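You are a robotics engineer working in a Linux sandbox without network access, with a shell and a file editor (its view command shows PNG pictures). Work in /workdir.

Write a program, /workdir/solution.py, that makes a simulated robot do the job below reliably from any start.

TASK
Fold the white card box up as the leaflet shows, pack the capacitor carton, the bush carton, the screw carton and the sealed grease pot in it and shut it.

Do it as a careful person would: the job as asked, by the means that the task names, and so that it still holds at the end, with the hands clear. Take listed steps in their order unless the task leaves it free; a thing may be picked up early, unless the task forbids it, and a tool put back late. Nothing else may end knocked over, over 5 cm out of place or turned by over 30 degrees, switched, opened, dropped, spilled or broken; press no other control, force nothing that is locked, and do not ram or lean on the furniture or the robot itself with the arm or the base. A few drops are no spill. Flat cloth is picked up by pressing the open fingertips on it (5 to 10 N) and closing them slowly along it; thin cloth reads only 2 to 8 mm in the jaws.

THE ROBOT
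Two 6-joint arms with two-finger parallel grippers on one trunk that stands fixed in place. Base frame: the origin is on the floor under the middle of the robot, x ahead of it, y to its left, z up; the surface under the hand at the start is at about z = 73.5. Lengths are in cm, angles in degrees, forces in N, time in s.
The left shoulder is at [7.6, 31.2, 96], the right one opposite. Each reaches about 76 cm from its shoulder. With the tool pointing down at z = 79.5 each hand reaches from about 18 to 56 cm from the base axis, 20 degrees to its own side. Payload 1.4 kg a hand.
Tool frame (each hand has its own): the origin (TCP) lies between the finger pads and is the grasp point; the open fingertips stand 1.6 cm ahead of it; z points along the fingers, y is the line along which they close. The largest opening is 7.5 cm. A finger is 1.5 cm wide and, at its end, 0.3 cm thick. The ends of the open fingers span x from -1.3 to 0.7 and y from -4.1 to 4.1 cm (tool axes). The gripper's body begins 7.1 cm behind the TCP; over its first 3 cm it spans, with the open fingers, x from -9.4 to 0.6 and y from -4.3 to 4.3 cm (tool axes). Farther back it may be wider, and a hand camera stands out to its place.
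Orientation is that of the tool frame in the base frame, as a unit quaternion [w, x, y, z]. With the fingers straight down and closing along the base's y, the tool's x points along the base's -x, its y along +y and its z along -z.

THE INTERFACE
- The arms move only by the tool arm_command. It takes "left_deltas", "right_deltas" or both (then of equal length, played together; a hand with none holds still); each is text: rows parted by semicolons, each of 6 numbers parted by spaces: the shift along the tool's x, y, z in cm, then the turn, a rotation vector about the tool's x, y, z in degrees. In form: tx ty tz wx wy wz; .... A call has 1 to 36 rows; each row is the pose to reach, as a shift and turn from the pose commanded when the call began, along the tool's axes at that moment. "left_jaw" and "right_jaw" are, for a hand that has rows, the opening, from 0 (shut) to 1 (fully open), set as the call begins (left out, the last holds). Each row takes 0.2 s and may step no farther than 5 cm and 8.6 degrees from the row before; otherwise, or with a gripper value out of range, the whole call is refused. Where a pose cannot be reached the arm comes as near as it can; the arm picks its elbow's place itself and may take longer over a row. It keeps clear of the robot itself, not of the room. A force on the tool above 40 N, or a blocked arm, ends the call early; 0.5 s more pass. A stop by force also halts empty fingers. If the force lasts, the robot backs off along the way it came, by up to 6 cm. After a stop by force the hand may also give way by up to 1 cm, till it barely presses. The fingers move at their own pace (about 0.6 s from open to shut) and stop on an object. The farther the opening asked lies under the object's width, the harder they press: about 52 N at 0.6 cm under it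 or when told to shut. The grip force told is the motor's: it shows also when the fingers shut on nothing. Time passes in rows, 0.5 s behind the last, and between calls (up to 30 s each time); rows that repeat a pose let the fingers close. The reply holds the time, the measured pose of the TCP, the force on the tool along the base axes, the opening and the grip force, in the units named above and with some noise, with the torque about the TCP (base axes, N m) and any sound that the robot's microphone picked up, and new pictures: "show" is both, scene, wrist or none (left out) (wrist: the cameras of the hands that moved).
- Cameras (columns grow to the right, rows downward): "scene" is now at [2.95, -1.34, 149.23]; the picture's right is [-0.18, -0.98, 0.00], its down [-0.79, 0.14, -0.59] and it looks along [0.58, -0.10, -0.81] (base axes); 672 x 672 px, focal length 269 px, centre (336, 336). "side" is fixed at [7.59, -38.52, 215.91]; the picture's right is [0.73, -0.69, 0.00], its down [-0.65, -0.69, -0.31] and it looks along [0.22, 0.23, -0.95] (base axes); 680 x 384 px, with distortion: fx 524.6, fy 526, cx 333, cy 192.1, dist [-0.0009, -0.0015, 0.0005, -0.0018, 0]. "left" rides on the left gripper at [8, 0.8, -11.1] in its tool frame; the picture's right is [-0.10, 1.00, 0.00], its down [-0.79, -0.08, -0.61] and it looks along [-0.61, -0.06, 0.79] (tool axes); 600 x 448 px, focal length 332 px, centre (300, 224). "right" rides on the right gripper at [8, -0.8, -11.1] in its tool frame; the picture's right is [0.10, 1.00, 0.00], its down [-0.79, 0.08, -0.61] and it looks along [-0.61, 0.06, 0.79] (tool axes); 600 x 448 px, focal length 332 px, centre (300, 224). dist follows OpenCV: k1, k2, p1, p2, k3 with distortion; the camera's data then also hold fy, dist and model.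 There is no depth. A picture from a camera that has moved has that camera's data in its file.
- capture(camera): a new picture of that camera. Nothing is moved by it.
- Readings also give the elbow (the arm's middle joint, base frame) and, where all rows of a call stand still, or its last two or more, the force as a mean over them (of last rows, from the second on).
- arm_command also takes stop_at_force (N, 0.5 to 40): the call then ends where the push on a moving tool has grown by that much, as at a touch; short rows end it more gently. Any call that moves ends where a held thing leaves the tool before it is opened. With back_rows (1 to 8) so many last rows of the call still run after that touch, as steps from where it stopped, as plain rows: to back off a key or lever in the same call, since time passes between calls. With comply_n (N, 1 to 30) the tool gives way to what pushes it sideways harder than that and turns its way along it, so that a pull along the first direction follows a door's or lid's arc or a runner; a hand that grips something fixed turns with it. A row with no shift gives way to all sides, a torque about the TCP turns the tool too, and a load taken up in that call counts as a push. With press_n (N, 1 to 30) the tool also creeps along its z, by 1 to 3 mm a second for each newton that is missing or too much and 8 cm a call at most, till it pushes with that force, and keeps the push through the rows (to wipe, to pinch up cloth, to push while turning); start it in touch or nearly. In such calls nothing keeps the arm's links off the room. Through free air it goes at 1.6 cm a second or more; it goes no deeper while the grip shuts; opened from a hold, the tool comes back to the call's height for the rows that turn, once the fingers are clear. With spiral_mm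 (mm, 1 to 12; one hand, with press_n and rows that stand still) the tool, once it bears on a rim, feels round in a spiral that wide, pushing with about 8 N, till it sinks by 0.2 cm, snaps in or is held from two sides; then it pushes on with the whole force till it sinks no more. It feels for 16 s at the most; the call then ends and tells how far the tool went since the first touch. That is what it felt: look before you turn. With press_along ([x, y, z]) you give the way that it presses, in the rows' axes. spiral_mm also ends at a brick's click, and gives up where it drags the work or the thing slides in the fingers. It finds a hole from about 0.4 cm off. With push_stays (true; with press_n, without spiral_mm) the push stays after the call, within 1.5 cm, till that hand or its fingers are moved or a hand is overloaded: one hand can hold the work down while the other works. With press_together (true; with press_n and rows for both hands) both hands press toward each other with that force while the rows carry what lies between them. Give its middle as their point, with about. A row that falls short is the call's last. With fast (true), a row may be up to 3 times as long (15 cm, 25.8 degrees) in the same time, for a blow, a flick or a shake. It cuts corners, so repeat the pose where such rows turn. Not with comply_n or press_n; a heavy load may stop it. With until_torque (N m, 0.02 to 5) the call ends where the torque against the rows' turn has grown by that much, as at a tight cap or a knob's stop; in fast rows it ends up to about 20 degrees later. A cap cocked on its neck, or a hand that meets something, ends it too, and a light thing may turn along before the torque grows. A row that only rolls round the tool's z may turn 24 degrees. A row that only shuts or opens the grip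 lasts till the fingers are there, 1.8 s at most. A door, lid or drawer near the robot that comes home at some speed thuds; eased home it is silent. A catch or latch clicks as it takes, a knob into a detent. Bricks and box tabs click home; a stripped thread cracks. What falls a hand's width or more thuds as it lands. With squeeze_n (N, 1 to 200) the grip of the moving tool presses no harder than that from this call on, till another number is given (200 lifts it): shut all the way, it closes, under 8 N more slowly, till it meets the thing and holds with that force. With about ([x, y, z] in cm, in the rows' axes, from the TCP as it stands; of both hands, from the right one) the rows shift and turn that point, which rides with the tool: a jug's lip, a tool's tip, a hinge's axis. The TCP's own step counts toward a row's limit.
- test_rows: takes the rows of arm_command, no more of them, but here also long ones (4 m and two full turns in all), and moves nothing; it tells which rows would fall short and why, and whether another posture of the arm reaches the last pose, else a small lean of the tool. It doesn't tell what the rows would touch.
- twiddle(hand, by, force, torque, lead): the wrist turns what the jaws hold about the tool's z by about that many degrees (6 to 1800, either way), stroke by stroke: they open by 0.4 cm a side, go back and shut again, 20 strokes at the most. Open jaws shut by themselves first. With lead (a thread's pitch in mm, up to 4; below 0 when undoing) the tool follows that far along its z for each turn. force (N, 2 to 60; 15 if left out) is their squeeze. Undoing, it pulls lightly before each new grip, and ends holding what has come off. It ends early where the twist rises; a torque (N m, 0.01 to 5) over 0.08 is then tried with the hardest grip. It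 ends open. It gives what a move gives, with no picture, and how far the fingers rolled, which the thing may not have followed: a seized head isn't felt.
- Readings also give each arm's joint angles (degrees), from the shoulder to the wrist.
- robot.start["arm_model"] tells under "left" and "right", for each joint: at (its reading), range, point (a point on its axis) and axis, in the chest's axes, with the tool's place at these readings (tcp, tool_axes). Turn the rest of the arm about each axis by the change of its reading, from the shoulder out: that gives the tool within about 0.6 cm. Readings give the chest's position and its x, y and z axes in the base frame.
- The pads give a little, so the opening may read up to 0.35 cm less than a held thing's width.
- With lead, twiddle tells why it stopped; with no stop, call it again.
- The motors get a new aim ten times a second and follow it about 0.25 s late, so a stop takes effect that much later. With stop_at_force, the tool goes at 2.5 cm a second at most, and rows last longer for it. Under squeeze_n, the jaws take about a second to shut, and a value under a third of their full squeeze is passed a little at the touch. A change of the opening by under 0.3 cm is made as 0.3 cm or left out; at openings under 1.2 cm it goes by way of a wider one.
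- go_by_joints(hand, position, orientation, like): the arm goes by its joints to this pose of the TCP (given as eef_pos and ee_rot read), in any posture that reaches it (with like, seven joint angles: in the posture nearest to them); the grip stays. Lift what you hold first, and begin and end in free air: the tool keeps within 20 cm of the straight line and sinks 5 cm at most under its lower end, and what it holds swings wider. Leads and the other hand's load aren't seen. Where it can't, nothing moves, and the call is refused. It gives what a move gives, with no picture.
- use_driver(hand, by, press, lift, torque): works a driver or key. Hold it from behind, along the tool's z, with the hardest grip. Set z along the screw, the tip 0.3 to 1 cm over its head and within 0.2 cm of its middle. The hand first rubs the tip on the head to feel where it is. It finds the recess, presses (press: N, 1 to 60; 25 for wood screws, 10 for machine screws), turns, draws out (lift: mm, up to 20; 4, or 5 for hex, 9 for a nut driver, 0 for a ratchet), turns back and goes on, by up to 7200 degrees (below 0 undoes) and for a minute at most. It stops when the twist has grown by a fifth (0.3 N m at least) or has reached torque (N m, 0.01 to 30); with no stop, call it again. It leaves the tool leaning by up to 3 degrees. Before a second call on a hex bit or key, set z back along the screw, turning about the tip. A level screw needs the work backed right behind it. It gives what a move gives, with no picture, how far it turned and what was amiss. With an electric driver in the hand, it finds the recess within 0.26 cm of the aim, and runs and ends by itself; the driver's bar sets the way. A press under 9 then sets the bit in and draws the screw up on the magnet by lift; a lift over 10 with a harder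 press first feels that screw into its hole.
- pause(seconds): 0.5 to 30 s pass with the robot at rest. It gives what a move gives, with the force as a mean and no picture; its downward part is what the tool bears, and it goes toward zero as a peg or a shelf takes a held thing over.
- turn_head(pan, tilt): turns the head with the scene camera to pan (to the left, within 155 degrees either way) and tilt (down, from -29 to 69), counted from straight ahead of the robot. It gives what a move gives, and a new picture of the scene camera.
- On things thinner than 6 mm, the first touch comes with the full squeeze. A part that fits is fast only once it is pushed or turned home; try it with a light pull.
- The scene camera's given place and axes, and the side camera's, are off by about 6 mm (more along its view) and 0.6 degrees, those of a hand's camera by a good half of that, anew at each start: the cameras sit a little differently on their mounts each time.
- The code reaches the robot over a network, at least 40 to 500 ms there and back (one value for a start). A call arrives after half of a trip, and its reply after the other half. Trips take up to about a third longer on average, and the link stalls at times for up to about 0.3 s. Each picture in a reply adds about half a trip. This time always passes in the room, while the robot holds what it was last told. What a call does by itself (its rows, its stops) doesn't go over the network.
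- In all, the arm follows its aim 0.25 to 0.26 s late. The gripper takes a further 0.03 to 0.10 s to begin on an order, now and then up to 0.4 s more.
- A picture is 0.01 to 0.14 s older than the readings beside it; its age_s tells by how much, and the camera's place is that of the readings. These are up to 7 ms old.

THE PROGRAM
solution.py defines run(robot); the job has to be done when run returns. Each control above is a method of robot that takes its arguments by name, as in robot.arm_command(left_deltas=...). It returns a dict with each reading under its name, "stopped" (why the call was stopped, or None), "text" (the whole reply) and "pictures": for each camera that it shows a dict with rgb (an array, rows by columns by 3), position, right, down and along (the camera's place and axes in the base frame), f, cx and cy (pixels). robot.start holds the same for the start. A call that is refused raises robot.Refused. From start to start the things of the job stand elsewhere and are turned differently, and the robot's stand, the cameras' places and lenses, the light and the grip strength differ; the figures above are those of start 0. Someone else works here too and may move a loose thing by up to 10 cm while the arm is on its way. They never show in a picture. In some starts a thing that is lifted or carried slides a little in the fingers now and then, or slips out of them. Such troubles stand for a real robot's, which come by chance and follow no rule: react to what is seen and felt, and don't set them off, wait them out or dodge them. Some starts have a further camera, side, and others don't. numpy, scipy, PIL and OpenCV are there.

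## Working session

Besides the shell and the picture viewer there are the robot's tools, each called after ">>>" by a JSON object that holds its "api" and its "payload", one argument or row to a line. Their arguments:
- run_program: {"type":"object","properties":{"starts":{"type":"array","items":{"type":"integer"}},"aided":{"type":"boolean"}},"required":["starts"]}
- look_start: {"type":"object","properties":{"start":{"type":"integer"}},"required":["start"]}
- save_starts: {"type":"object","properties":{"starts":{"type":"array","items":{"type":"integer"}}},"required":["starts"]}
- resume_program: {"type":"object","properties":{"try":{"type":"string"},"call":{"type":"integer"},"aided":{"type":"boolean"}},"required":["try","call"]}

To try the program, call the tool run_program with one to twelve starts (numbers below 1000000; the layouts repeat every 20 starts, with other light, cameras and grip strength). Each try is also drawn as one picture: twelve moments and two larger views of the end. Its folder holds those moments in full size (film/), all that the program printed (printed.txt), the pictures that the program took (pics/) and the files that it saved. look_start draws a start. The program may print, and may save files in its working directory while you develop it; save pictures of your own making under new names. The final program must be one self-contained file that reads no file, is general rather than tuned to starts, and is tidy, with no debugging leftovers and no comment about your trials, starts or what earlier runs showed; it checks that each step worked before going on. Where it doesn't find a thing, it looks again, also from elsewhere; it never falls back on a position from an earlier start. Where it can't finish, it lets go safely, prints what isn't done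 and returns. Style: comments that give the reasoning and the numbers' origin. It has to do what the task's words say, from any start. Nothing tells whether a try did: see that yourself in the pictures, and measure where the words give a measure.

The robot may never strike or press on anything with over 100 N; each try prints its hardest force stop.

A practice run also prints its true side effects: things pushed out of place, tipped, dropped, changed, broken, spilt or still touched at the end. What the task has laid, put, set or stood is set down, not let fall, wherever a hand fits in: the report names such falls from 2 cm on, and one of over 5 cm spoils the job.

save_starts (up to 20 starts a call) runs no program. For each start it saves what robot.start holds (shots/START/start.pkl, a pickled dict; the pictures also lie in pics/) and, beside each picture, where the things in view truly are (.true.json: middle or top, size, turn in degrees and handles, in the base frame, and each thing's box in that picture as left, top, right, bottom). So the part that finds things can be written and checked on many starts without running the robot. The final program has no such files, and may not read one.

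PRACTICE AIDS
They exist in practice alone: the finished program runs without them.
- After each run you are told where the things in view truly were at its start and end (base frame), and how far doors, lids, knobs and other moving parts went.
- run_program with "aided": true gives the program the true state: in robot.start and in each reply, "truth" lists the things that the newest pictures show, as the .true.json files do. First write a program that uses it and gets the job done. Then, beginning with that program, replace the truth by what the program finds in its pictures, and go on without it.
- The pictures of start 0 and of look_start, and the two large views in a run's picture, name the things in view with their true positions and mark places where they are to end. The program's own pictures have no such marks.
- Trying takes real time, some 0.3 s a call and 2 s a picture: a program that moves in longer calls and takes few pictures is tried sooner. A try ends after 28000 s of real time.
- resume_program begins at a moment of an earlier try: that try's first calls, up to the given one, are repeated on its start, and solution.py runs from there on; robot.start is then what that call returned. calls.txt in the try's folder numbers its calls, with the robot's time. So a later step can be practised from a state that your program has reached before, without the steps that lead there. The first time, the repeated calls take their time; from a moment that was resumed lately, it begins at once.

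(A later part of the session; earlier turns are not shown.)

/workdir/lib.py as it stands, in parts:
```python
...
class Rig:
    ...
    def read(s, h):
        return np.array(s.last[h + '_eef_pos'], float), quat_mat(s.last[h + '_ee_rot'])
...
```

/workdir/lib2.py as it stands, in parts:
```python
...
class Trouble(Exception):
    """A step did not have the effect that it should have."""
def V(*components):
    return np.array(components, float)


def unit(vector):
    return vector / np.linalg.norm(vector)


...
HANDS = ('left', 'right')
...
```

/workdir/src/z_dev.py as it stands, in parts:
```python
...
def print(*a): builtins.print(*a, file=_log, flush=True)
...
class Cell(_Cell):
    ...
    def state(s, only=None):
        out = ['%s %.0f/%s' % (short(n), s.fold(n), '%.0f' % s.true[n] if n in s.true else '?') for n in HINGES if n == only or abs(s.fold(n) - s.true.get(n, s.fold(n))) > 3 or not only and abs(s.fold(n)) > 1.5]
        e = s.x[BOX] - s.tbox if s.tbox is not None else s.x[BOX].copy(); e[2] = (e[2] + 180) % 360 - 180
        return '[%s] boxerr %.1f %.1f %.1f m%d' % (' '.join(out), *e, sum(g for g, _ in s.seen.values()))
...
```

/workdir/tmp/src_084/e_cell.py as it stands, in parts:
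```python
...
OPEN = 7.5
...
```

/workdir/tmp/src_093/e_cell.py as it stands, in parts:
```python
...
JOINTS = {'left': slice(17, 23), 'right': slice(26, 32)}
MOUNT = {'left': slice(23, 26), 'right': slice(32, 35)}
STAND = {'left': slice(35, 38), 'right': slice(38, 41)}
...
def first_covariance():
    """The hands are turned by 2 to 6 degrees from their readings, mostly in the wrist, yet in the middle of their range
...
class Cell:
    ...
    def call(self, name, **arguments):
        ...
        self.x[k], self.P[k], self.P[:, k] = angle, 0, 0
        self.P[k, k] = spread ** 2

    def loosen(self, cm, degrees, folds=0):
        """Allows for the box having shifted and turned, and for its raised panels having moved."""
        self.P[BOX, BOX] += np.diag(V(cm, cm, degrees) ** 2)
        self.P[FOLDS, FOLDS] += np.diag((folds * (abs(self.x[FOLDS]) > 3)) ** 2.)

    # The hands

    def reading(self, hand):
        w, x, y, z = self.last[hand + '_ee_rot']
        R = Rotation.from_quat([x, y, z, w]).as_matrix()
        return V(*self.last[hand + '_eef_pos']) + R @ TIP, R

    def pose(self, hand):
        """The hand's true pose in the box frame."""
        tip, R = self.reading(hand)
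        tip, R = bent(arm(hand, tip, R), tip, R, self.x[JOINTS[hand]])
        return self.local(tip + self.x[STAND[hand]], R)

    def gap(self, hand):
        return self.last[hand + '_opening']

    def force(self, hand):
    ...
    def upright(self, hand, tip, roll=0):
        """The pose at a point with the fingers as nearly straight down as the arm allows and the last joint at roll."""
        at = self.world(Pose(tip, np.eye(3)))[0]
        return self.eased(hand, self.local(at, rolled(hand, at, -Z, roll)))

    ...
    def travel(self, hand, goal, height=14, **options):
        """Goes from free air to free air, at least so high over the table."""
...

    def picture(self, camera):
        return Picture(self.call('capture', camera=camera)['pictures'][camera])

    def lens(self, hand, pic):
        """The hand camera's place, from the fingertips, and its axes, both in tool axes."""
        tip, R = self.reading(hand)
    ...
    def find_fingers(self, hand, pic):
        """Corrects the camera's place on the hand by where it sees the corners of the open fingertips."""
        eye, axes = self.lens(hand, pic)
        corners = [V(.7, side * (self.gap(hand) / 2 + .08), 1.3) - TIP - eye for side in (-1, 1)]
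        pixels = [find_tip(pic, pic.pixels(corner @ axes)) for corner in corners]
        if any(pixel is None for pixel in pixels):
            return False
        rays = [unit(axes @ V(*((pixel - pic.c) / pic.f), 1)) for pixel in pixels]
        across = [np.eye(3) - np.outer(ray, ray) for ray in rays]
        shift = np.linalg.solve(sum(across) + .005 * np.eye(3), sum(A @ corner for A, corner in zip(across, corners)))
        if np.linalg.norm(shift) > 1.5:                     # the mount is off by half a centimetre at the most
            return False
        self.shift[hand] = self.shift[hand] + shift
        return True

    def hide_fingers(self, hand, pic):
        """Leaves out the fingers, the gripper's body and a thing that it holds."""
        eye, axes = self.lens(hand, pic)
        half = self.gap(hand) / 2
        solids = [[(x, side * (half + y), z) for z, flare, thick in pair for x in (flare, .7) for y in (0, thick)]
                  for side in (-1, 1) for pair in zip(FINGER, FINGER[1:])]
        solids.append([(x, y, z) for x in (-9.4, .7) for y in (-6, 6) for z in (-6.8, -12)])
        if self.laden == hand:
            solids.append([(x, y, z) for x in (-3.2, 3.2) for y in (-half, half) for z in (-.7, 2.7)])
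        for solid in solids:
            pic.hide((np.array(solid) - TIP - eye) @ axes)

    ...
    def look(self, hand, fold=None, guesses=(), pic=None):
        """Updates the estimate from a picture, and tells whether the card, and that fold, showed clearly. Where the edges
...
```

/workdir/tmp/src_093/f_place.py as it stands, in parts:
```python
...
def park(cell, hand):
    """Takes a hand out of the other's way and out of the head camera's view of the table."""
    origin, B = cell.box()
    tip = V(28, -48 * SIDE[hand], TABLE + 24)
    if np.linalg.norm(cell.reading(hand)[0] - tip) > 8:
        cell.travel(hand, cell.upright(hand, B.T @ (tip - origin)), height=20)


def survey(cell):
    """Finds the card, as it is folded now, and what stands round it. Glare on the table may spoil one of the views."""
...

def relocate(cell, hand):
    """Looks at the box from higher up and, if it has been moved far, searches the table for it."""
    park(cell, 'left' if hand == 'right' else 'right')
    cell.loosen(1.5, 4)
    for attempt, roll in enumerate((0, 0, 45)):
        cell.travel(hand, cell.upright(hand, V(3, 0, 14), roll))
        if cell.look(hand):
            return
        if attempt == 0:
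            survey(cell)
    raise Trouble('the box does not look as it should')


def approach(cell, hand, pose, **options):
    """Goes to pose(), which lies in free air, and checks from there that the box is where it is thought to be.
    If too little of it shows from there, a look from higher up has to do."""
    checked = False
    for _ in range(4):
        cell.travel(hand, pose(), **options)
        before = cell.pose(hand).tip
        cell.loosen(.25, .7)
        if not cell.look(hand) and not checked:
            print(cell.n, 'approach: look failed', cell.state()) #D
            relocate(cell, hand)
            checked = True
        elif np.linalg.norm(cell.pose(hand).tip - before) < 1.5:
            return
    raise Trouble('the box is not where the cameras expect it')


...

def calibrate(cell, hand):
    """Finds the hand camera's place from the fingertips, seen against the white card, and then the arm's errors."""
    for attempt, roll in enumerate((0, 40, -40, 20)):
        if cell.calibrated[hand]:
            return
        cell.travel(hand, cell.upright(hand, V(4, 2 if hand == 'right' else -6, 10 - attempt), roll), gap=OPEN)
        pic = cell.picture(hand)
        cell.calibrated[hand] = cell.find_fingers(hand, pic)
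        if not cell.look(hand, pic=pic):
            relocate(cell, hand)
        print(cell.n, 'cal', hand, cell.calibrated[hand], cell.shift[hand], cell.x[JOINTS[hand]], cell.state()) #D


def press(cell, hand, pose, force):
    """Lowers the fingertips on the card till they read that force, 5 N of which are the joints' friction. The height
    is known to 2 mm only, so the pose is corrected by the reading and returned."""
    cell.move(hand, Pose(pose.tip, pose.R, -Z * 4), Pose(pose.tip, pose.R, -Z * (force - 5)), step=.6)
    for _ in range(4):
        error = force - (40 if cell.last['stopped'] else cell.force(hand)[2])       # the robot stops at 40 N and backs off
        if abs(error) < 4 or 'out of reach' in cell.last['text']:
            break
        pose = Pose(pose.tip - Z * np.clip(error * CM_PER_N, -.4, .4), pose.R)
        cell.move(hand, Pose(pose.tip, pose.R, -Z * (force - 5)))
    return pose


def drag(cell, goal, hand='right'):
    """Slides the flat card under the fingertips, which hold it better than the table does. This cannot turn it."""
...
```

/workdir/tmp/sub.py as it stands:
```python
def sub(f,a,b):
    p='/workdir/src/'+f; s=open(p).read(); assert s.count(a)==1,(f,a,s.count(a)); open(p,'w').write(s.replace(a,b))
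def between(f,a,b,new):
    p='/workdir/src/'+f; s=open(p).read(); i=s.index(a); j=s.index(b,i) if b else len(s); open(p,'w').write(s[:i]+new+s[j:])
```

View /workdir/tmp/a.png

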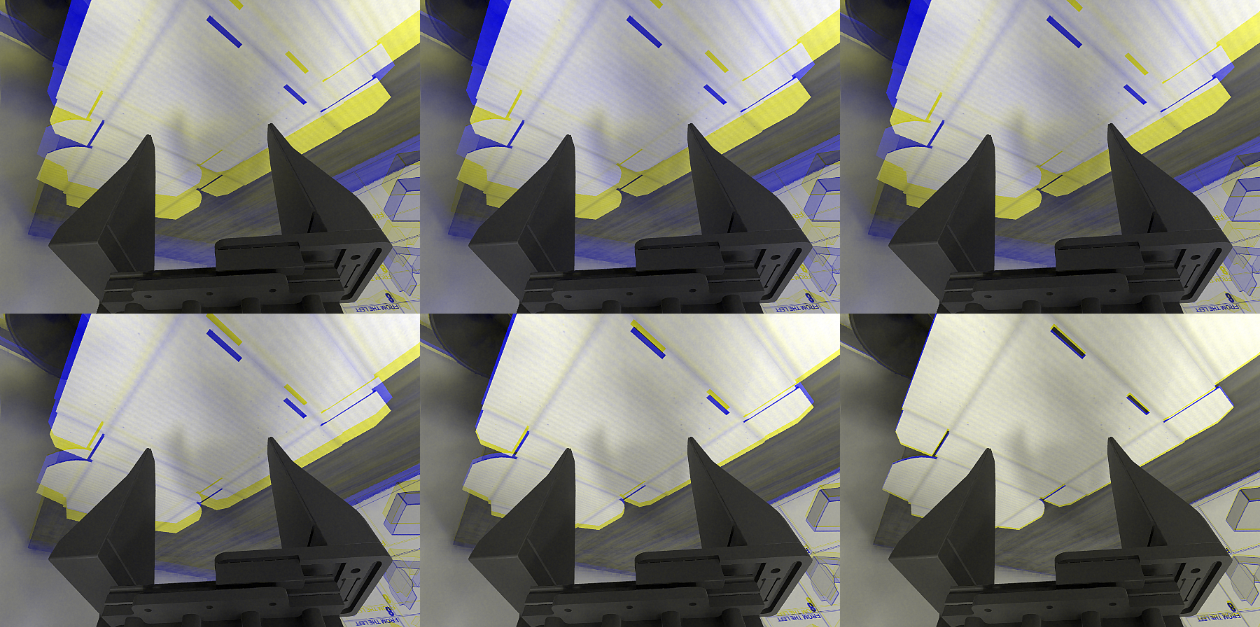

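```bash
cd /workdir; python3 - <<'E'
exec(open('/workdir/tmp/sub.py').read())
sub('e_cell.py','''    def picture(self, camera):
        return''','''    def picture(self, camera):
        """The soft wrist goes on settling for a second after its motors have come to rest, by up to 6 degrees."""
        if camera in HANDS:
            self.call('pause', seconds=1.3)
        return''')
sub('e_cell.py','''        """Corrects the camera's place on the hand by where it sees the corners of the open fingertips."""''',
'''        """How far the camera is off its place on the hand, by where it sees the corners of the open fingertips, or None."""''')
between('e_cell.py','''        if any(pixel is None for pixel in pixels):''','''    def hide_fingers''','''        if any(pixel is None for pixel in pixels):
            return None
        rays = [unit(axes @ V(*((pixel - pic.c) / pic.f), 1)) for pixel in pixels]
        across = [np.eye(3) - np.outer(ray, ray) for ray in rays]
        shift = np.linalg.solve(sum(across) + .005 * np.eye(3), sum(A @ corner for A, corner in zip(across, corners)))
        return shift if np.linalg.norm(shift) < 1.8 else None          # three times the mount's usual error

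''')
sub('e_cell.py','''    # The hands

''','''    # The hands

    def forget(self, hand):
        """Drops what has been learnt about an arm's errors."""
        own = np.r_[JOINTS[hand], MOUNT[hand], STAND[hand]]
        self.x[own], self.P[own], self.P[:, own] = 0, 0, 0
        self.P[np.ix_(own, own)] = first_covariance()[np.ix_(own, own)]

''')
between('f_place.py','def relocate','def approach','''def relocate(cell, hand):
    """Looks at the box from higher up and, if it has been moved far, searches the table for it. If it still doesn't
    look right, the arm's errors may have been misjudged."""
    park(cell, 'left' if hand == 'right' else 'right')
    cell.loosen(1.5, 4)
    for attempt, roll in enumerate((0, 0, 45)):
        cell.travel(hand, cell.upright(hand, V(3, 0, 14), roll))
        if cell.look(hand):
            return
        if attempt == 0:
            survey(cell)
    learnt = cell.x.copy(), cell.P.copy()
    cell.forget(hand)
    if not cell.look(hand):
        cell.x, cell.P = learnt
        raise Trouble('the box does not look as it should')


''')
between('f_place.py','def calibrate','def press(','''def calibrate(cell, hand):
    """Finds the hand camera's place from the fingertips, seen against the white card, and then the arm's errors.
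    A slot or a shadow beside a fingertip would mislead, so two pictures from different places have to agree."""
    if cell.calibrated[hand]:
        return
    shifts, agreed = [], []
    for view, roll in enumerate((0, 25, -25, 45, 0, 25, -25, -45)):
        if view == 4:                                       # the card is not behind the fingers
            relocate(cell, hand)
            cell.forget(hand)
            cell.loosen(1, 2)
        cell.travel(hand, cell.upright(hand, V(4, 2 if hand == 'right' else -6, 10 - view / 2), roll), gap=OPEN)
        shift = cell.find_fingers(hand, cell.picture(hand))
        print(cell.n, 'fingers', shift) #D
        if shift is not None:
            agreed = [(shift + other) / 2 for other in shifts if np.linalg.norm(shift - other) < .3]
            shifts.append(shift)
            if agreed:
                break
    cell.shift[hand] = min(agreed or shifts, key=np.linalg.norm, default=np.zeros(3))
    cell.calibrated[hand] = True
    if not cell.look(hand):
        relocate(cell, hand)
    print(cell.n, 'cal', hand, cell.shift[hand], cell.x[JOINTS[hand]], '%.2f' % cell.share, cell.state()) #D


''')
E
grep -n "pic=\|pic or" src/*.py
```

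```text
src/e_cell.py:285:    def look(self, hand, fold=None, guesses=(), pic=None):
src/e_cell.py:292:        pic = pic or self.picture(hand)
src/z_dev.py:37:    def look(s, hand, fold=None, guesses=(), pic=None):
src/z_dev.py:38:        pic = pic or s.picture(hand)
src/z_dev.py:40:                         pic=dict(rgb=cv2.imencode('.png', pic.rgb)[1], f=pic.f, cx=pic.c[0] + .5, cy=pic.c[1] + .5, position=pic.pos, right=pic.axes[:, 0], down=pic.axes[:, 1], along=pic.axes[:, 2])), open('s%03d.pkl' % s.n, 'wb'))
```

```bash
cd /workdir && cat b.sh && ./b.sh && wc -l solution.py src/* && cat src/e_cell.py
```

```text
#!/bin/bash
cd /workdir; cat src/[a-y]_*.py src/z_dev.py "$@" > solution.py; python3 -m py_compile solution.py; cat src/[a-y]_*.py > lib2.py
  2112 solution.py
    60 src/a_head.py
    67 src/b_kin.py
   106 src/c_model.py
   147 src/d_vis.py
    77 src/d_wroom.py
   336 src/e_cell.py
   233 src/f_place.py
   165 src/g_pinch.py
    92 src/h_ears.py
   166 src/i_front.py
   268 src/j_pack.py
   270 src/k_lid.py
    53 src/m_run.py
    72 src/z_dev.py
  4224 total


# ---------------------------------------------------------------------------------------------------------------------
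# The robot and what it knows
# ---------------------------------------------------------------------------------------------------------------------

# The estimate: the box's x, y and yaw, the creases' angles, and for each arm the errors of its joint readings, the turn
# of its camera on the mount, and the shift of the arm as a whole.
BOX, FOLDS = slice(0, 3), slice(3, 17)
JOINTS = {'left': slice(17, 23), 'right': slice(26, 32)}
MOUNT = {'left': slice(23, 26), 'right': slice(32, 35)}
STAND = {'left': slice(35, 38), 'right': slice(38, 41)}
UNKNOWNS = 41
CM_PER_N = .03                                              # how far the arm gives along the fingers


class Pose:
    """Where the point between the fingertips is to be (box frame), and the force with which the hand is to push at a point."""

    def __init__(self, tip, R, push=V(0, 0, 0), at=None):
        self.tip, self.R, self.push, self.at = tip, R, push, tip if at is None else at


def first_covariance():
    """The hands are turned by 2 to 6 degrees from their readings, mostly in the wrist, yet in the middle of their range
    the fingertips are off by millimetres only. So each arm gets the shift that makes up for its joints' errors there."""
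    P = np.eye(UNKNOWNS) * .05 ** 2
    for hand in HANDS:
        middle = V(42, ARM_BASE[hand][1], TABLE + 15)
        effects = np.zeros((UNKNOWNS, 6))
        effects[JOINTS[hand]] = np.eye(6)
        effects[STAND[hand]] = -np.radians(levers(arm(hand, middle, frame(-Z, -X)), middle)).T
        P += effects * V(.5, .6, 1, 3.2, 2, 2.3) ** 2 @ effects.T
        P[STAND[hand], STAND[hand]] += np.eye(3) * .2 ** 2
        P[MOUNT[hand], MOUNT[hand]] += np.eye(3) * .35 ** 2
    return P


class Cell:
    """Keeps the estimate x with its covariance P, and moves the hands by it."""

    def __init__(self, robot):
        self.robot, self.last = robot, robot.start
        self.aim = {hand: self.reading(hand) for hand in HANDS}        # the commanded poses, from which rows are counted
        self.x, self.P = np.zeros(UNKNOWNS), first_covariance()
        self.shift = {hand: np.zeros(3) for hand in HANDS}             # of each camera on its hand
        self.calibrated = dict.fromkeys(HANDS, False)
        self.clicks, self.laden, self.table = 0, None, None

    def call(self, name, **arguments):
        try:
            reply = getattr(self.robot, name)(**arguments)
        except self.robot.Refused as refusal:
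            raise Trouble('the robot refused a call: %s' % refusal)
        if 'left_eef_pos' in reply:
            self.last = reply
        self.clicks += sum(line.count('click') for line in reply['text'].split('\n') if line.startswith('heard'))
        return reply

    # The card

    def box(self, x=None):
        x = self.x if x is None else x
        return V(x[0], x[1], TABLE), rot(Z, x[2])

    def world(self, pose):
        origin, B = self.box()
        return origin + B @ pose.tip, B @ pose.R

    def local(self, tip, R):
        origin, B = self.box()
        return Pose(B.T @ (tip - origin), B.T @ R)

    def angles(self):
        return dict(zip(HINGES, self.x[FOLDS]))

    def fold(self, name):
        return self.angles()[name]

    def spread(self, name):
        return np.sqrt(np.diag(self.P)[FOLDS][HINGES.index(name)])

    def expect(self, name, angle, spread):
        """Sets a crease to what the work on it should have made of it."""
        k = FOLDS.start + HINGES.index(name)
        self.x[k], self.P[k], self.P[:, k] = angle, 0, 0
        self.P[k, k] = spread ** 2

    def loosen(self, cm, degrees, folds=0):
        """Allows for the box having shifted and turned, and for its raised panels having moved."""
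        self.P[BOX, BOX] += np.diag(V(cm, cm, degrees) ** 2)
        self.P[FOLDS, FOLDS] += np.diag((folds * (abs(self.x[FOLDS]) > 3)) ** 2.)

    # The hands

    def forget(self, hand):
        """Drops what has been learnt about an arm's errors."""
        own = np.r_[JOINTS[hand], MOUNT[hand], STAND[hand]]
        self.x[own], self.P[own], self.P[:, own] = 0, 0, 0
        self.P[np.ix_(own, own)] = first_covariance()[np.ix_(own, own)]

    def reading(self, hand):
        w, x, y, z = self.last[hand + '_ee_rot']
        R = Rotation.from_quat([x, y, z, w]).as_matrix()
        return V(*self.last[hand + '_eef_pos']) + R @ TIP, R

    def pose(self, hand):
        """The hand's true pose in the box frame."""
        tip, R = self.reading(hand)
        tip, R = bent(arm(hand, tip, R), tip, R, self.x[JOINTS[hand]])
        return self.local(tip + self.x[STAND[hand]], R)

    def gap(self, hand):
        return self.last[hand + '_opening']

    def force(self, hand):
        return self.box()[1].T @ V(*self.last[hand + '_ft_force'])

    def command(self, hand, pose):
        """What the readings have to be asked for, so that the hand stands at the pose and pushes as it says."""
        tip, R = self.world(pose)
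        tip, B = tip - self.x[STAND[hand]], self.box()[1]
        chain = arm(hand, tip, R)
        torques = levers(chain, tip + B @ (pose.at - pose.tip)) @ B @ pose.push / 100
        return bent(chain, tip, R, np.degrees(torques / STIFFNESS) - self.x[JOINTS[hand]])

    def margin(self, hand, pose):
        """The joints' stops limit the true pose, and the robot's own check limits the commanded one."""
        return min(margin(hand, *self.world(pose)), margin(hand, *self.command(hand, pose)))

    def eased(self, hand, pose, room=6):
        """The pose leant toward or away from the arm's base by no more than it takes to leave the joints so much room."""
        across = np.cross(Z, (pose.tip - self.local(ARM_BASE[hand], pose.R).tip) * (1, 1, 0))
        options = []
        for lean in sorted(range(-40, 41, 4), key=abs):
            leant = Pose(pose.tip, rot(across, lean) @ pose.R)
            options.append((self.margin(hand, leant), leant))
            if options[-1][0] >= room:
                break
        return max(options, key=lambda option: option[0])[1]

    def upright(self, hand, tip, roll=0):
        """The pose at a point with the fingers as nearly straight down as the arm allows and the last joint at roll."""
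        at = self.world(Pose(tip, np.eye(3)))[0]
        return self.eased(hand, self.local(at, rolled(hand, at, -Z, roll)))

    def settle(self, hand):
        """In free air the arm rests within 2 mm of its aim, so more than that is what a stop has left over."""
        (t0, R0), (t1, R1) = self.aim[hand], self.reading(hand)
        if np.linalg.norm(t1 - t0) > .3 or np.linalg.norm(turn_between(R0, R1)) > .9:
            self.aim[hand] = t1, R1

    # Moving

    def drive(self, hand, targets, step=3, swing=7, gap=None, holding=False, **options):
        """Straight moves through targets given as readings, in rows of at most step cm and swing degrees. Tells whether
        the hand went all the way. A panel that slides out of the jaws stops a call too, but ends the move only if holding."""
        rows = [self.aim[hand]]
        for to_tip, to_R in targets:
            tip, R = rows[-1]
            w = turn_between(R, to_R)
            count = int(max(np.linalg.norm(to_tip - tip) / step, np.linalg.norm(w) / swing)) + 1
            rows += [(tip + (to_tip - tip) * f, R @ turn(w * f)) for f in np.arange(1, count + 1) / count]
        if gap is not None:
            options[hand + '_jaw'] = float(np.clip(gap / OPEN, 0, 1))
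        for first in range(0, len(rows) - 1, 36):
            part = rows[first:first + 37]
            tip, R = part[0]
            options[hand + '_deltas'] = '; '.join(
                ' '.join('%.3f' % v for v in (*(R.T @ (t - Q @ TIP - tip) + TIP), *turn_between(R, Q))) for t, Q in part[1:])
            reply = self.call('arm_command', **options)
            self.aim[hand] = part[-1]
            if reply['stopped']:
                self.aim[hand] = self.reading(hand)
                slid = re.search(r'row (\d+).*left the tool', reply['stopped'])
                return bool(slid) and not holding and self.drive(
                    hand, rows[first + int(slid[1]):], 1.01 * step, 1.01 * swing, holding=True, **options)
            if 'out of reach' in reply['text']:
                self.aim[hand] = where_cut_short(part, reply['text']) or self.reading(hand)
                return False
        return True

    def move(self, hand, *poses, **options):
        return self.drive(hand, [self.command(hand, pose) for pose in poses], **options)

    def follow(self, hand, pose, push, gap=None, load=1):
        """One step against a springy load. The wrist gives by 1 cm for 2.5 N, so its lag tells the push for the next step."""
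        self.move(hand, *[Pose(pose.tip, pose.R, push)] * 2, gap=gap, step=1)
        return np.clip(push + 2 * load * (pose.tip - self.pose(hand).tip), -14, 14)

    def skyline(self, start, end):
        """How high the fingertips have to be to pass over the card. The open hand is 10 cm wide there and wider above."""
        origin, B = self.box()
        points = card_points(self.angles()) @ B.T + origin
        aside = np.linalg.norm((points - np.linspace(start, end, 20)[:, None])[..., :2], axis=2).min(0)
        return (1.15 * (points[:, 2] - TABLE) + .6 - .8 * np.maximum(aside - 5, 0)).max()

    def route(self, hand, goal, height):
        """Up, across with the last joint kept within its range, and down. On the way the hand leans as its reach demands."""
        (t0, R0), (t1, R1) = self.world(self.pose(hand)), self.world(goal)
        level = TABLE + max(height, self.skyline(t0, t1))
        a, b = (V(t[0], t[1], max(t[2], level)) for t in (t0, t1))
        roll0, roll1 = arm(hand, t0, R0)[0][5], arm(hand, t1, R1)[0][5]
        way = [(t, R0) for t in np.linspace(t0, a, int((a[2] - t0[2]) / 3) + 2)[1:]]
        count = int(max(np.linalg.norm(b - a) / 6, abs(roll1 - roll0) / 20)) + 1
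        for f in np.arange(1, count) / count:
            t = a + (b - a) * f
            way.append((t, rolled(hand, t, unit(R0[:, 2] * (1 - f) + R1[:, 2] * f), roll0 + (roll1 - roll0) * f)))
        return [self.eased(hand, self.local(t, R)) for t, R in way + [(b, R1)]] + [goal]

    def travel(self, hand, goal, height=14, **options):
        """Goes from free air to free air, at least so high over the table."""
        self.settle(hand)
        for _ in range(3):
            done = self.move(hand, *self.route(hand, goal, height), **options)
            self.settle(hand)
            if options.get('holding') and (self.gap(hand) < 1.2 or 'left the tool' in (self.last['stopped'] or '')):
                raise Trouble('the %s hand has lost what it held' % hand)
            if done or np.linalg.norm(self.pose(hand).tip - goal.tip) < 1.5:
                return
            if self.last['stopped']:
                break
        raise Trouble('the %s hand cannot get to where it is needed' % hand)

    # Looking

    def picture(self, camera):
        """The soft wrist goes on settling for a second after its motors have come to rest, by up to 6 degrees."""
        if camera in HANDS:
            self.call('pause', seconds=1.3)
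        return Picture(self.call('capture', camera=camera)['pictures'][camera])

    def lens(self, hand, pic):
        """The hand camera's place, from the fingertips, and its axes, both in tool axes."""
        tip, R = self.reading(hand)
        return R.T @ (pic.pos - tip) + self.shift[hand], R.T @ pic.axes

    def camera(self, name, pic):
        """A camera's true place and axes in the base frame."""
        if name not in HANDS:
            return pic.pos, pic.axes
        (tip, R), (eye, axes) = self.world(self.pose(name)), self.lens(name, pic)
        return tip + R @ eye, R @ turn(self.x[MOUNT[name]]) @ axes

    def find_fingers(self, hand, pic):
        """How far the camera is off its place on the hand, by where it sees the corners of the open fingertips, or None."""
        eye, axes = self.lens(hand, pic)
        corners = [V(.7, side * (self.gap(hand) / 2 + .08), 1.3) - TIP - eye for side in (-1, 1)]
        pixels = [find_tip(pic, pic.pixels(corner @ axes)) for corner in corners]
        if any(pixel is None for pixel in pixels):
            return None
        rays = [unit(axes @ V(*((pixel - pic.c) / pic.f), 1)) for pixel in pixels]
        across = [np.eye(3) - np.outer(ray, ray) for ray in rays]
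        shift = np.linalg.solve(sum(across) + .005 * np.eye(3), sum(A @ corner for A, corner in zip(across, corners)))
        return shift if np.linalg.norm(shift) < 1.8 else None          # three times the mount's usual error

    def hide_fingers(self, hand, pic):
        """Leaves out the fingers, the gripper's body and a thing that it holds."""
        eye, axes = self.lens(hand, pic)
        half = self.gap(hand) / 2
        solids = [[(x, side * (half + y), z) for z, flare, thick in pair for x in (flare, .7) for y in (0, thick)]
                  for side in (-1, 1) for pair in zip(FINGER, FINGER[1:])]
        solids.append([(x, y, z) for x in (-9.4, .7) for y in (-6, 6) for z in (-6.8, -12)])
        if self.laden == hand:
            solids.append([(x, y, z) for x in (-3.2, 3.2) for y in (-half, half) for z in (-.7, 2.7)])
        for solid in solids:
            pic.hide((np.array(solid) - TIP - eye) @ axes)

    def match(self, hand, pic):
        """Fits the estimate to a picture of the hand's camera. Each joint also gets a little play that holds for this picture only."""
        (tip, R), (eye, axes) = self.reading(hand), self.lens(hand, pic)
        chain, L = arm(hand, tip, R), np.linalg.cholesky(self.P + 1e-9 * np.eye(UNKNOWNS))

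        def scene(z):
            x = self.x + L @ z[6:]
            origin, B = self.box(x)
            t, Q = bent(chain, tip, R, x[JOINTS[hand]] + V(.15, .15, .2, .3, .3, .3) * z[:6])
            return B.T @ (t + x[STAND[hand]] + Q @ eye - origin), B.T @ Q @ turn(x[MOUNT[hand]]) @ axes, dict(zip(HINGES, x[FOLDS]))

        z, C, seen = fit_edges(pic, scene, 6 + UNKNOWNS)
        good, due = np.sum(list(seen.values()), 0)
        self.views[good] = scene(z) #D
        return dict(x=self.x + L @ z[6:], P=L @ C[6:, 6:] @ L.T, seen=seen, good=good, share=good / max(due, 55))

    def look(self, hand, fold=None, guesses=(), pic=None):
        """Updates the estimate from a picture, and tells whether the card, and that fold, showed clearly. Where the edges
        aren't as expected, the card may have slid, or the fold may be near one of the guesses."""
        def shows(result):
            return fold is None or result['seen'][fold][0] >= max(8, .45 * result['seen'][fold][1])

        self.settle(hand)
        pic = pic or self.picture(hand)
        self.hide_fingers(hand, pic)
        self.views = {} #D
        best, before = self.match(hand, pic), (self.x.copy(), self.P.copy())
        self.loosen(2.5, 6, 5)
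        for guess in (None, None, *guesses):
            if best['share'] > (.75 if guess is None else .6) and shows(best):
                break
            if guess is not None:
                self.expect(fold, guess, 10)
            other = self.match(hand, pic)
            if other['good'] + 30 * shows(other) > 1.05 * best['good'] + 30 * shows(best):
                best = other
        found = best['share'] > .55                         # a right fit finds 70 to 95 % of the edge points, a wrong one under half
        self.x, self.P = (best['x'], best['P']) if found else before
        self.seen = best['seen']; self.share = best['share']; self.debug(pic, self.views[best['good']]) #D
        return found and shows(best) and (fold is None or self.spread(fold) < 3.5)

    def recognise(self, hand, folds, states):
        """Takes that one of several states of some creases which explains a new picture best, and returns the picture."""
        pic = self.picture(hand)
        self.hide_fingers(hand, pic)
        self.loosen(.5, 1.5)
        fits = []
        for state in states:
            for fold, angle in zip(folds, state):
                self.expect(fold, angle, 5)
            fits.append(self.match(hand, pic))
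        best = max(fits, key=lambda fit: fit['good'] * fit['share'])
        self.x, self.P = best['x'], best['P']
        self.seen = best['seen']; self.debug(pic, self.views[best['good']]) #D
        print(self.n, 'recognise', ['%d %.2f' % (fit['good'], fit['share']) for fit in fits], self.state()) #D
        return pic


def where_cut_short(rows, text):
    """A row that is out of reach ends its call, and the command stays as far before that row's end as the reply says."""
    short = re.search(r'out of reach.*?row (\d+).*?short by ([\d.]+) cm and ([\d.]+) deg', text)
    if not short or not 0 < int(short[1]) < len(rows):
        return None
    (t0, R0), (t1, R1) = rows[int(short[1]) - 1], rows[int(short[1])]
    w = turn_between(R0, R1)
    missing = max(float(short[2]) / max(np.linalg.norm(t1 - t0), .1), float(short[3]) / max(np.linalg.norm(w), .1))
    done = max(1 - missing, 0)
    return t0 + done * (t1 - t0), R0 @ turn(done * w)
```

```bash
cd /workdir && cat src/f_place.py src/m_run.py src/z_dev.py
```

```text
# ---------------------------------------------------------------------------------------------------------------------
# Finding the card and bringing it to where the arms can work on it
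# ---------------------------------------------------------------------------------------------------------------------

def park(cell, hand):
    """Takes a hand out of the other's way and out of the head camera's view of the table."""
    origin, B = cell.box()
    tip = V(28, -48 * SIDE[hand], TABLE + 24)
    if np.linalg.norm(cell.reading(hand)[0] - tip) > 8:
        cell.travel(hand, cell.upright(hand, B.T @ (tip - origin)), height=20)


def survey(cell):
    """Finds the card, as it is folded now, and what stands round it. Glare on the table may spoil one of the views."""
    for hand in HANDS:
        park(cell, hand)
    yaws = cell.x[2] + np.arange(-80, 81, 5) if cell.table else np.arange(0, 360, 5)
    views = []
    for pan, tilt in ((-10, 60), (-25, 52), (8, 68)):
        table = TableMap(Picture(cell.call('turn_head', pan=pan, tilt=tilt)['pictures']['scene']))
        views.append((*table.find_card(cell.angles(), yaws), table))
        if views[-1][1] > .7:
            break
    box, contrast, table = max(views, key=lambda view: view[1])
    if contrast < .45:
        raise Trouble('the box is nowhere to be seen')
    table.find_room(cell.angles(), box)
    print(cell.n, 'survey', box, contrast, 'edge', table.edge) #D
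    cell.table, cell.x[BOX] = table, box
    cell.P[BOX], cell.P[:, BOX] = 0, 0
    cell.loosen(1.2, 2)


def relocate(cell, hand):
    """Looks at the box from higher up and, if it has been moved far, searches the table for it. If it still doesn't
    look right, the arm's errors may have been misjudged."""
    park(cell, 'left' if hand == 'right' else 'right')
    cell.loosen(1.5, 4)
    for attempt, roll in enumerate((0, 0, 45)):
        cell.travel(hand, cell.upright(hand, V(3, 0, 14), roll))
        if cell.look(hand):
            return
        if attempt == 0:
            survey(cell)
    learnt = cell.x.copy(), cell.P.copy()
    cell.forget(hand)
    if not cell.look(hand):
        cell.x, cell.P = learnt
        raise Trouble('the box does not look as it should')


def approach(cell, hand, pose, **options):
    """Goes to pose(), which lies in free air, and checks from there that the box is where it is thought to be.
    If too little of it shows from there, a look from higher up has to do."""
    checked = False
    for _ in range(4):
        cell.travel(hand, pose(), **options)
        before = cell.pose(hand).tip
        cell.loosen(.25, .7)
        if not cell.look(hand) and not checked:
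            print(cell.n, 'approach: look failed', cell.state()) #D
            relocate(cell, hand)
            checked = True
        elif np.linalg.norm(cell.pose(hand).tip - before) < 1.5:
            return
    raise Trouble('the box is not where the cameras expect it')


def measure(cell, fold, expected, hand='right'):
    """Measures a fold after work on it: from where the hand is and, if that isn't clear, from up to three more places.
    A line of sight meets the arc of a panel's edge twice, so an unexpected angle has to be borne out from the next place."""
    cell.expect(fold, expected, 10)
    cell.loosen(.5, 1.5)
    n = cell.n #D
    for roll in (None, 0, 50, -30):
        if roll == -30:
            relocate(cell, hand)
        if roll is not None:
            middle = panel_corners(cell.angles())[NAMES.index(fold)].mean(0)
            cell.travel(hand, cell.upright(hand, middle * (.8, 1, 0) + Z * 10, roll), height=10, gap=OPEN)
            expected = cell.fold(fold)
            cell.expect(fold, expected, 10)
        if cell.look(hand, fold, range(0, 101, 20)) and abs(cell.fold(fold) - expected) < 11:
            break
    print(cell.n, fold, 'ok +%d' % (cell.n - n), cell.seen[fold], '%.1f' % cell.spread(fold), cell.state(fold)) #D


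def let_go(cell):
    """Takes the load off both hands, opens them a little and draws them out along the fingers."""
    for hand in HANDS:
        tip, R = cell.reading(hand)
        if tip[2] < TABLE + 20:
            cell.drive(hand, [(tip, R)] * 3 + [(tip - 6 * R[:, 2], R)], gap=cell.gap(hand) + 2, step=1.5, squeeze_n=30)
            cell.settle(hand)


def calibrate(cell, hand):
    """Finds the hand camera's place from the fingertips, seen against the white card, and then the arm's errors.
    A slot or a shadow beside a fingertip would mislead, so two pictures from different places have to agree."""
    if cell.calibrated[hand]:
        return
    shifts, agreed = [], []
    for view, roll in enumerate((0, 25, -25, 45, 0, 25, -25, -45)):
        if view == 4:                                       # the card is not behind the fingers
            relocate(cell, hand)
            cell.forget(hand)
            cell.loosen(1, 2)
        cell.travel(hand, cell.upright(hand, V(4, 2 if hand == 'right' else -6, 10 - view / 2), roll), gap=OPEN)
        shift = cell.find_fingers(hand, cell.picture(hand))
        print(cell.n, 'fingers', shift) #D
        if shift is not None:
            agreed = [(shift + other) / 2 for other in shifts if np.linalg.norm(shift - other) < .3]
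            shifts.append(shift)
            if agreed:
                break
    cell.shift[hand] = min(agreed or shifts, key=np.linalg.norm, default=np.zeros(3))
    cell.calibrated[hand] = True
    if not cell.look(hand):
        relocate(cell, hand)
    print(cell.n, 'cal', hand, cell.shift[hand], cell.x[JOINTS[hand]], '%.2f' % cell.share, cell.state()) #D


def press(cell, hand, pose, force):
    """Lowers the fingertips on the card till they read that force, 5 N of which are the joints' friction. The height
    is known to 2 mm only, so the pose is corrected by the reading and returned."""
    cell.move(hand, Pose(pose.tip, pose.R, -Z * 4), Pose(pose.tip, pose.R, -Z * (force - 5)), step=.6)
    for _ in range(4):
        error = force - (40 if cell.last['stopped'] else cell.force(hand)[2])       # the robot stops at 40 N and backs off
        if abs(error) < 4 or 'out of reach' in cell.last['text']:
            break
        pose = Pose(pose.tip - Z * np.clip(error * CM_PER_N, -.4, .4), pose.R)
        cell.move(hand, Pose(pose.tip, pose.R, -Z * (force - 5)))
    return pose


def drag(cell, goal, hand='right'):
    """Slides the flat card under the fingertips, which hold it better than the table does. This cannot turn it."""
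    pose = cell.upright(hand, Z * T)
    cell.travel(hand, Pose(pose.tip + 2 * Z, pose.R), height=10, gap=0)
    pose = press(cell, hand, pose, 14)
    start = cell.pose(hand).tip
    way = cell.box()[1].T @ V(*(goal - cell.x[BOX])[:2], 0)
    push = unit(way) * 3
    for f in np.r_[np.linspace(0, 1, int(np.linalg.norm(way) / 4) + 2)[1:], 1, 1]:
        tip = V(*(start + f * way)[:2], pose.tip[2])
        push = cell.follow(hand, Pose(tip, pose.R), V(*push[:2], -9), load=.6)
        pose = Pose(tip - Z * np.clip((14 - cell.force(hand)[2]) * .02, -.3, .3), pose.R)
        if f == 1 and np.linalg.norm((cell.pose(hand).tip - start - way)[:2]) < .6:
            break
    end = cell.pose(hand).tip
    cell.move(hand, Pose(V(*end[:2], pose.tip[2]), pose.R, -Z * 6), Pose(end + 3 * Z, pose.R), step=1)
    cell.x[:2] += (cell.box()[1] @ (end - start))[:2]
    cell.loosen(1, 4)


def wall_grip(wall, angle, side, slant, height=0):
    """A pose in which a hand takes a standing side wall by the middle of its edge, the fingertips 3.2 cm from its crease."""
    crease, out, _ = CREASES[wall]
    axis = np.cross(out, Z)
    up = rot(axis, angle) @ out
    return Pose(crease - Z * T / 2 + up * (3.2 + height), frame(-up + slant * axis, side * axis))


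def best_wall_grip(cell, hand, walls, boxes):
    """The grip, on one of these walls with their angles, that stays within reach for all these poses of the box."""
    def room(choice):
        grips = [wall_grip(*choice, height) for height in (0, 4.5)]
        rooms = [margin(hand, origin + B @ grip.tip, B @ grip.R) for origin, B in map(cell.box, boxes) for grip in grips]
        return min(*rooms, 18) - 7 * abs(choice[3])

    best = max([(*wall, side, slant) for wall in walls for side in (1, -1) for slant in (0, -.3, .3, -.5, .5)], key=room)
    print(cell.n, 'wall grip', best, 'room %.0f' % room(best)) #D
    return best


def carry(cell, goal, hand='right'):
    """Takes a standing side wall and slides the card by it."""
    walls = [(wall, cell.fold(wall)) for wall in ('far', 'near') if cell.fold(wall) > 55]
    choice = best_wall_grip(cell, hand, walls, [cell.x, goal])
    grip, above = wall_grip(*choice), wall_grip(*choice, 4.5)
    approach(cell, hand, lambda: above, height=9, gap=4, squeeze_n=20)
    start = cell.x[BOX].copy()
    error = V(*(goal - start)[:2], wrap(goal[2] - start[2]))
    cell.move(hand, grip, step=1.5)
    cell.move(hand, *[grip] * 4, gap=0)
    way = []
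    for f, lift in ((0, .5), (.5, .5), (1, .5), (1, 0)):
        cell.x[BOX] = start + f * error
        way.append(cell.command(hand, Pose(grip.tip + Z * lift, grip.R)))
    if not cell.drive(hand, way, step=1.5, swing=4):        # the card has come only as far as the hand has
        there = cell.pose(hand)
        w = turn_between(grip.R, there.R) @ grip.R[2]
        cell.x[BOX] += (*(cell.box()[1] @ (there.tip - rot(Z, w) @ grip.tip))[:2], w)
    cell.move(hand, *[grip] * 4, above, gap=3, step=1.5)
    cell.loosen(.5, 1.5)
    cell.expect(choice[0], choice[1], 3)


def is_standing(cell):
    return max(cell.fold('far'), cell.fold('near')) > 55


def free_spot(cell, wish, work, borne):
    """The pose nearest to the wish at which the card and the points where the fingers will work are 2 cm clear of the board
    and the leaflet, and at which the table bears the floor panel and the points where they will press."""
    points = np.vstack([card_points(cell.angles())[:, :2], *work])
    borne = np.vstack([(6.5, -5), (6.5, 5), *borne])
    xy = np.stack(np.meshgrid(np.arange(-12, 8, .5), np.arange(-10, 8, .5)), -1).reshape(-1, 2)
    spots = []
    for turned in range(-15, 16, 3) if is_standing(cell) else [0]:
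        B = rot(Z, wish[2] + turned)[:2, :2]
        at = wish[:2] + xy[:, None]
        cramped = np.maximum(2 - cell.table.room_at(at + points @ B.T), 0)
        overhang = np.maximum(cell.table.edge - (at + borne @ B.T)[..., 0].min(1), 0)
        cost = (xy ** 2) @ (1, .5) + (turned / 3) ** 2 + 20 * cramped.max(1) + 10 * (cramped == 2).sum(1) + 30 * overhang ** 2
        spots.append((cost.min(), *(wish + (*xy[cost.argmin()], turned))))
    return V(*min(spots)[1:])


def place(cell, wish, work=(), borne=(), slack=1):
    """Brings the card to where the arms can do the next steps."""
    for attempt in range(3):
        if not is_standing(cell):
            wish = V(*wish[:2], cell.x[2])
        goal = free_spot(cell, wish, work, borne)
        goal[2] = cell.x[2] + wrap(goal[2] - cell.x[2])
        print(cell.n, 'place', goal, 'off', goal - cell.x[BOX]) #D
        if np.all(abs(goal - cell.x[BOX]) < V(1, 1.5, 3) * (slack + attempt)):
            return
        (carry if is_standing(cell) else drag)(cell, goal)
        approach(cell, 'right', lambda: cell.upright('right', V(4, 2, 12)), height=10, gap=OPEN)


# ---------------------------------------------------------------------------------------------------------------------
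# The job
# ---------------------------------------------------------------------------------------------------------------------

def pack_all(cell):
    """Ends with a look at all four things together, since one may have been pushed while the next was set down."""
    to_packing_place(cell, 2.5)
    packer = Packer(cell)
    for name in ITEMS:
        packer.pack(name)
    seen = packer.look_at(cell.x[BOX], 13)
    for name in ITEMS:
        if name not in seen or not packer.is_packed(name):
            packer.pack(name)


STEPS = (('finding the card', survey), ('the side walls', fold_side_walls), ('the ears', fold_ears), ('the front wall', fold_front),
         ('creasing the wings and the flap', crease_lid), ('the back wall', raise_back), ('packing', pack_all), ('shutting the lid', shut_box))


def retreat(cell):
    """Leaves both hands clear of the work, as far as they can still move."""
    for hand in HANDS:
        try:
            park(cell, hand)
        except Trouble as trouble:
            print(trouble)


def run(robot):
    cell = Cell(robot)
    first = cell.begin() #D
    for done, (name, step) in enumerate(STEPS):
        if done < first: continue #D
        for attempt in range(3):
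            try:
                cell.mark(name) #D
                if attempt and done:
                    relocate(cell, 'right')
                step(cell)
                break
            except (Trouble, np.linalg.LinAlgError) as trouble:
                print('Trouble with %s: %s' % (name, trouble))
                let_go(cell)
                if attempt >= TRIES - 1: return #D
        else:
            retreat(cell)
            print('Not done:', ', '.join(name for name, _ in STEPS[done:]))
            return
    retreat(cell)
    print('The box is folded, packed and shut.')
import pickle, builtins, os, zlib
np.set_printoptions(precision=2, suppress=True, linewidth=200)
_log = open('log.txt', 'w')
def print(*a): builtins.print(*a, file=_log, flush=True)
TRUE = {'left side': 'far', 'right side': 'near', 'left front ear': 'far front', 'left back ear': 'far back', 'right front ear': 'near front', 'right back ear': 'near back',
        'front wall': 'front', 'wall top': 'top', 'inner wall': 'inner', 'back wall': 'back', 'lid': 'lid', 'left lid wing': 'far wing', 'right lid wing': 'near wing'}
short = lambda n: ''.join(w[0] for w in n.split()) if ' ' in n else n
_Cell = Cell
class Cell(_Cell):
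    def __init__(s, robot):
        _Cell.__init__(s, robot); s.n = 0; s.true = {}; s.tbox = None; s.things = {}; s.note(robot.start); s.rec = []; s.seen = {}; s.share = 0; s.flog = open('forces.txt', 'w')
    def note(s, o):
        t = o.get('truth')
        if isinstance(t, dict): t = t.get('things', t)
        for x in t or []:
            n = x['name'].replace('white card box', '').strip(); s.things[n] = x
            if n == '': s.tbox = V(*x['centre'][:2], x['yaw'])
            if 'now' in x: s.true[TRUE.get(n, 'flap' if 'flap' in n else n)] = x['now']
        if 'inner' in [TRUE.get(x['name'].replace('white card box', '').strip()) for x in t or []]: s.true['inner'] += s.true.get('top', 0)
    def call(s, name, **a):
        o = _Cell.call(s, name, **a); s.n += 1; s.note(o)
        if name == 'arm_command':
            h = 'left' if 'left_deltas' in a else 'right'
            s.flog.write('%d %s tip %s F %s gap %.2f grip %.0f\n' % (s.n, h[0], s.pose(h).tip, s.force(h).round(), s.gap(h), o[h + '_gripper_force'])); s.flog.flush()
        extra = [l[:200] for l in o['text'].split('\n') if any(k in l for k in ('reach', 'sound', 'heard', 'click', 'thud'))]
        if extra or o.get('stopped'): print('   !', s.n, (o.get('stopped') or '')[:90], extra)
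        if 'passed its limit' in (o.get('stopped') or '') and 'stop_at_force' not in a:
            s.stops = getattr(s, 'stops', 0) + 1
            if s.stops > getattr(s, 'allow', 1): raise SystemExit
        return o
    def debug(s, pic, scene):
        im = pic.rgb.copy(); im[..., 2][pic.free == 0] = 110; f = find_edges(pic, *scene, 4)
        if f is not None:
            for p, e in zip(f[2], abs(f[4]).min(1)): cv2.circle(im, tuple(int(v) for v in np.round(p)), 1, (0, 255, 0) if e < 1.5 else (255, 0, 0), -1)
        cv2.putText(im, str(s.n), (5, 440), 0, .8, (0, 255, 255), 2)
        cv2.imwrite('v%03d.jpg' % s.n, im[..., ::-1])
    def look(s, hand, fold=None, guesses=(), pic=None):
        pic = pic or s.picture(hand)
        pickle.dump(dict(hand=hand, fold=fold, guesses=guesses, x=s.x, P=s.P, shift=s.shift, true=s.true, tbox=s.tbox, last={k: v for k, v in s.last.items() if k not in ('pictures', 'truth')},
                         pic=dict(rgb=cv2.imencode('.png', pic.rgb)[1], f=pic.f, cx=pic.c[0] + .5, cy=pic.c[1] + .5, position=pic.pos, right=pic.axes[:, 0], down=pic.axes[:, 1], along=pic.axes[:, 2])), open('s%03d.pkl' % s.n, 'wb'))
        p = _Cell.look(s, hand, fold, guesses, pic); s.keep()
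        return p
    def keep(s):
        if s.table: open('table.z', 'wb').write(zlib.compress(pickle.dumps((s.table.edge, np.minimum(s.table.clearance * 10, 60).astype(np.uint8)))))
        pickle.dump((s.x, s.P, s.shift, s.aim), open('k%03d.pkl' % s.n, 'wb'))
    def load(s):
        s.x, s.P, s.shift, s.aim = pickle.loads(KEPT); s.n = RESUME
        if len(s.x) < UNKNOWNS: s.x = np.r_[s.x, np.zeros(6)]; s.P = np.pad(s.P, (0, 6)) + np.diag([0] * 35 + [.01] * 6)
        if TABLEMAP:
            s.table = TableMap.__new__(TableMap); s.table.edge, c = pickle.loads(zlib.decompress(TABLEMAP)); s.table.clearance = c / 10
    def state(s, only=None):
        out = ['%s %.0f/%s' % (short(n), s.fold(n), '%.0f' % s.true[n] if n in s.true else '?') for n in HINGES if n == only or abs(s.fold(n) - s.true.get(n, s.fold(n))) > 3 or not only and abs(s.fold(n)) > 1.5]
        e = s.x[BOX] - s.tbox if s.tbox is not None else s.x[BOX].copy(); e[2] = (e[2] + 180) % 360 - 180
        return '[%s] boxerr %.1f %.1f %.1f m%d' % (' '.join(out), *e, sum(g for g, _ in s.seen.values()))
    def items(s, seen):
        out = []
        for n, k in seen.items():
            t = s.things.get(n)
            out.append('%s m%.2f z%.1f%s' % (n[:3], k.misfit, k.foot[2] - TABLE, '' if k.size[2] == ITEMS[n][0][2] else '!') + (' e%.1f,%.1f,%.0f' % (*(k.foot - t['centre'])[:2], 0 if 'pot' in n else (k.yaw - t['yaw'] + 90) % 180 - 90) if t else ' at %s' % k.foot[:2]))
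        return ' | '.join(out)
    def from_truth(s):
        s.x[BOX] = s.tbox; s.loosen(.1, .3)
        for n, a in s.true.items():
            if n in HINGES: s.expect(n, a, 1 if abs(a) > 1 else .05)
    def begin(s):
        s.allow = 15
        if 'RESUME' not in globals(): return 0
        s.load(); s.calibrated = dict.fromkeys(HANDS, True)
        return FIRST
    def mark(s, name):
        s.keep(); print('=====', s.n, name, s.state())
TRIES, PICS = 3, False
```

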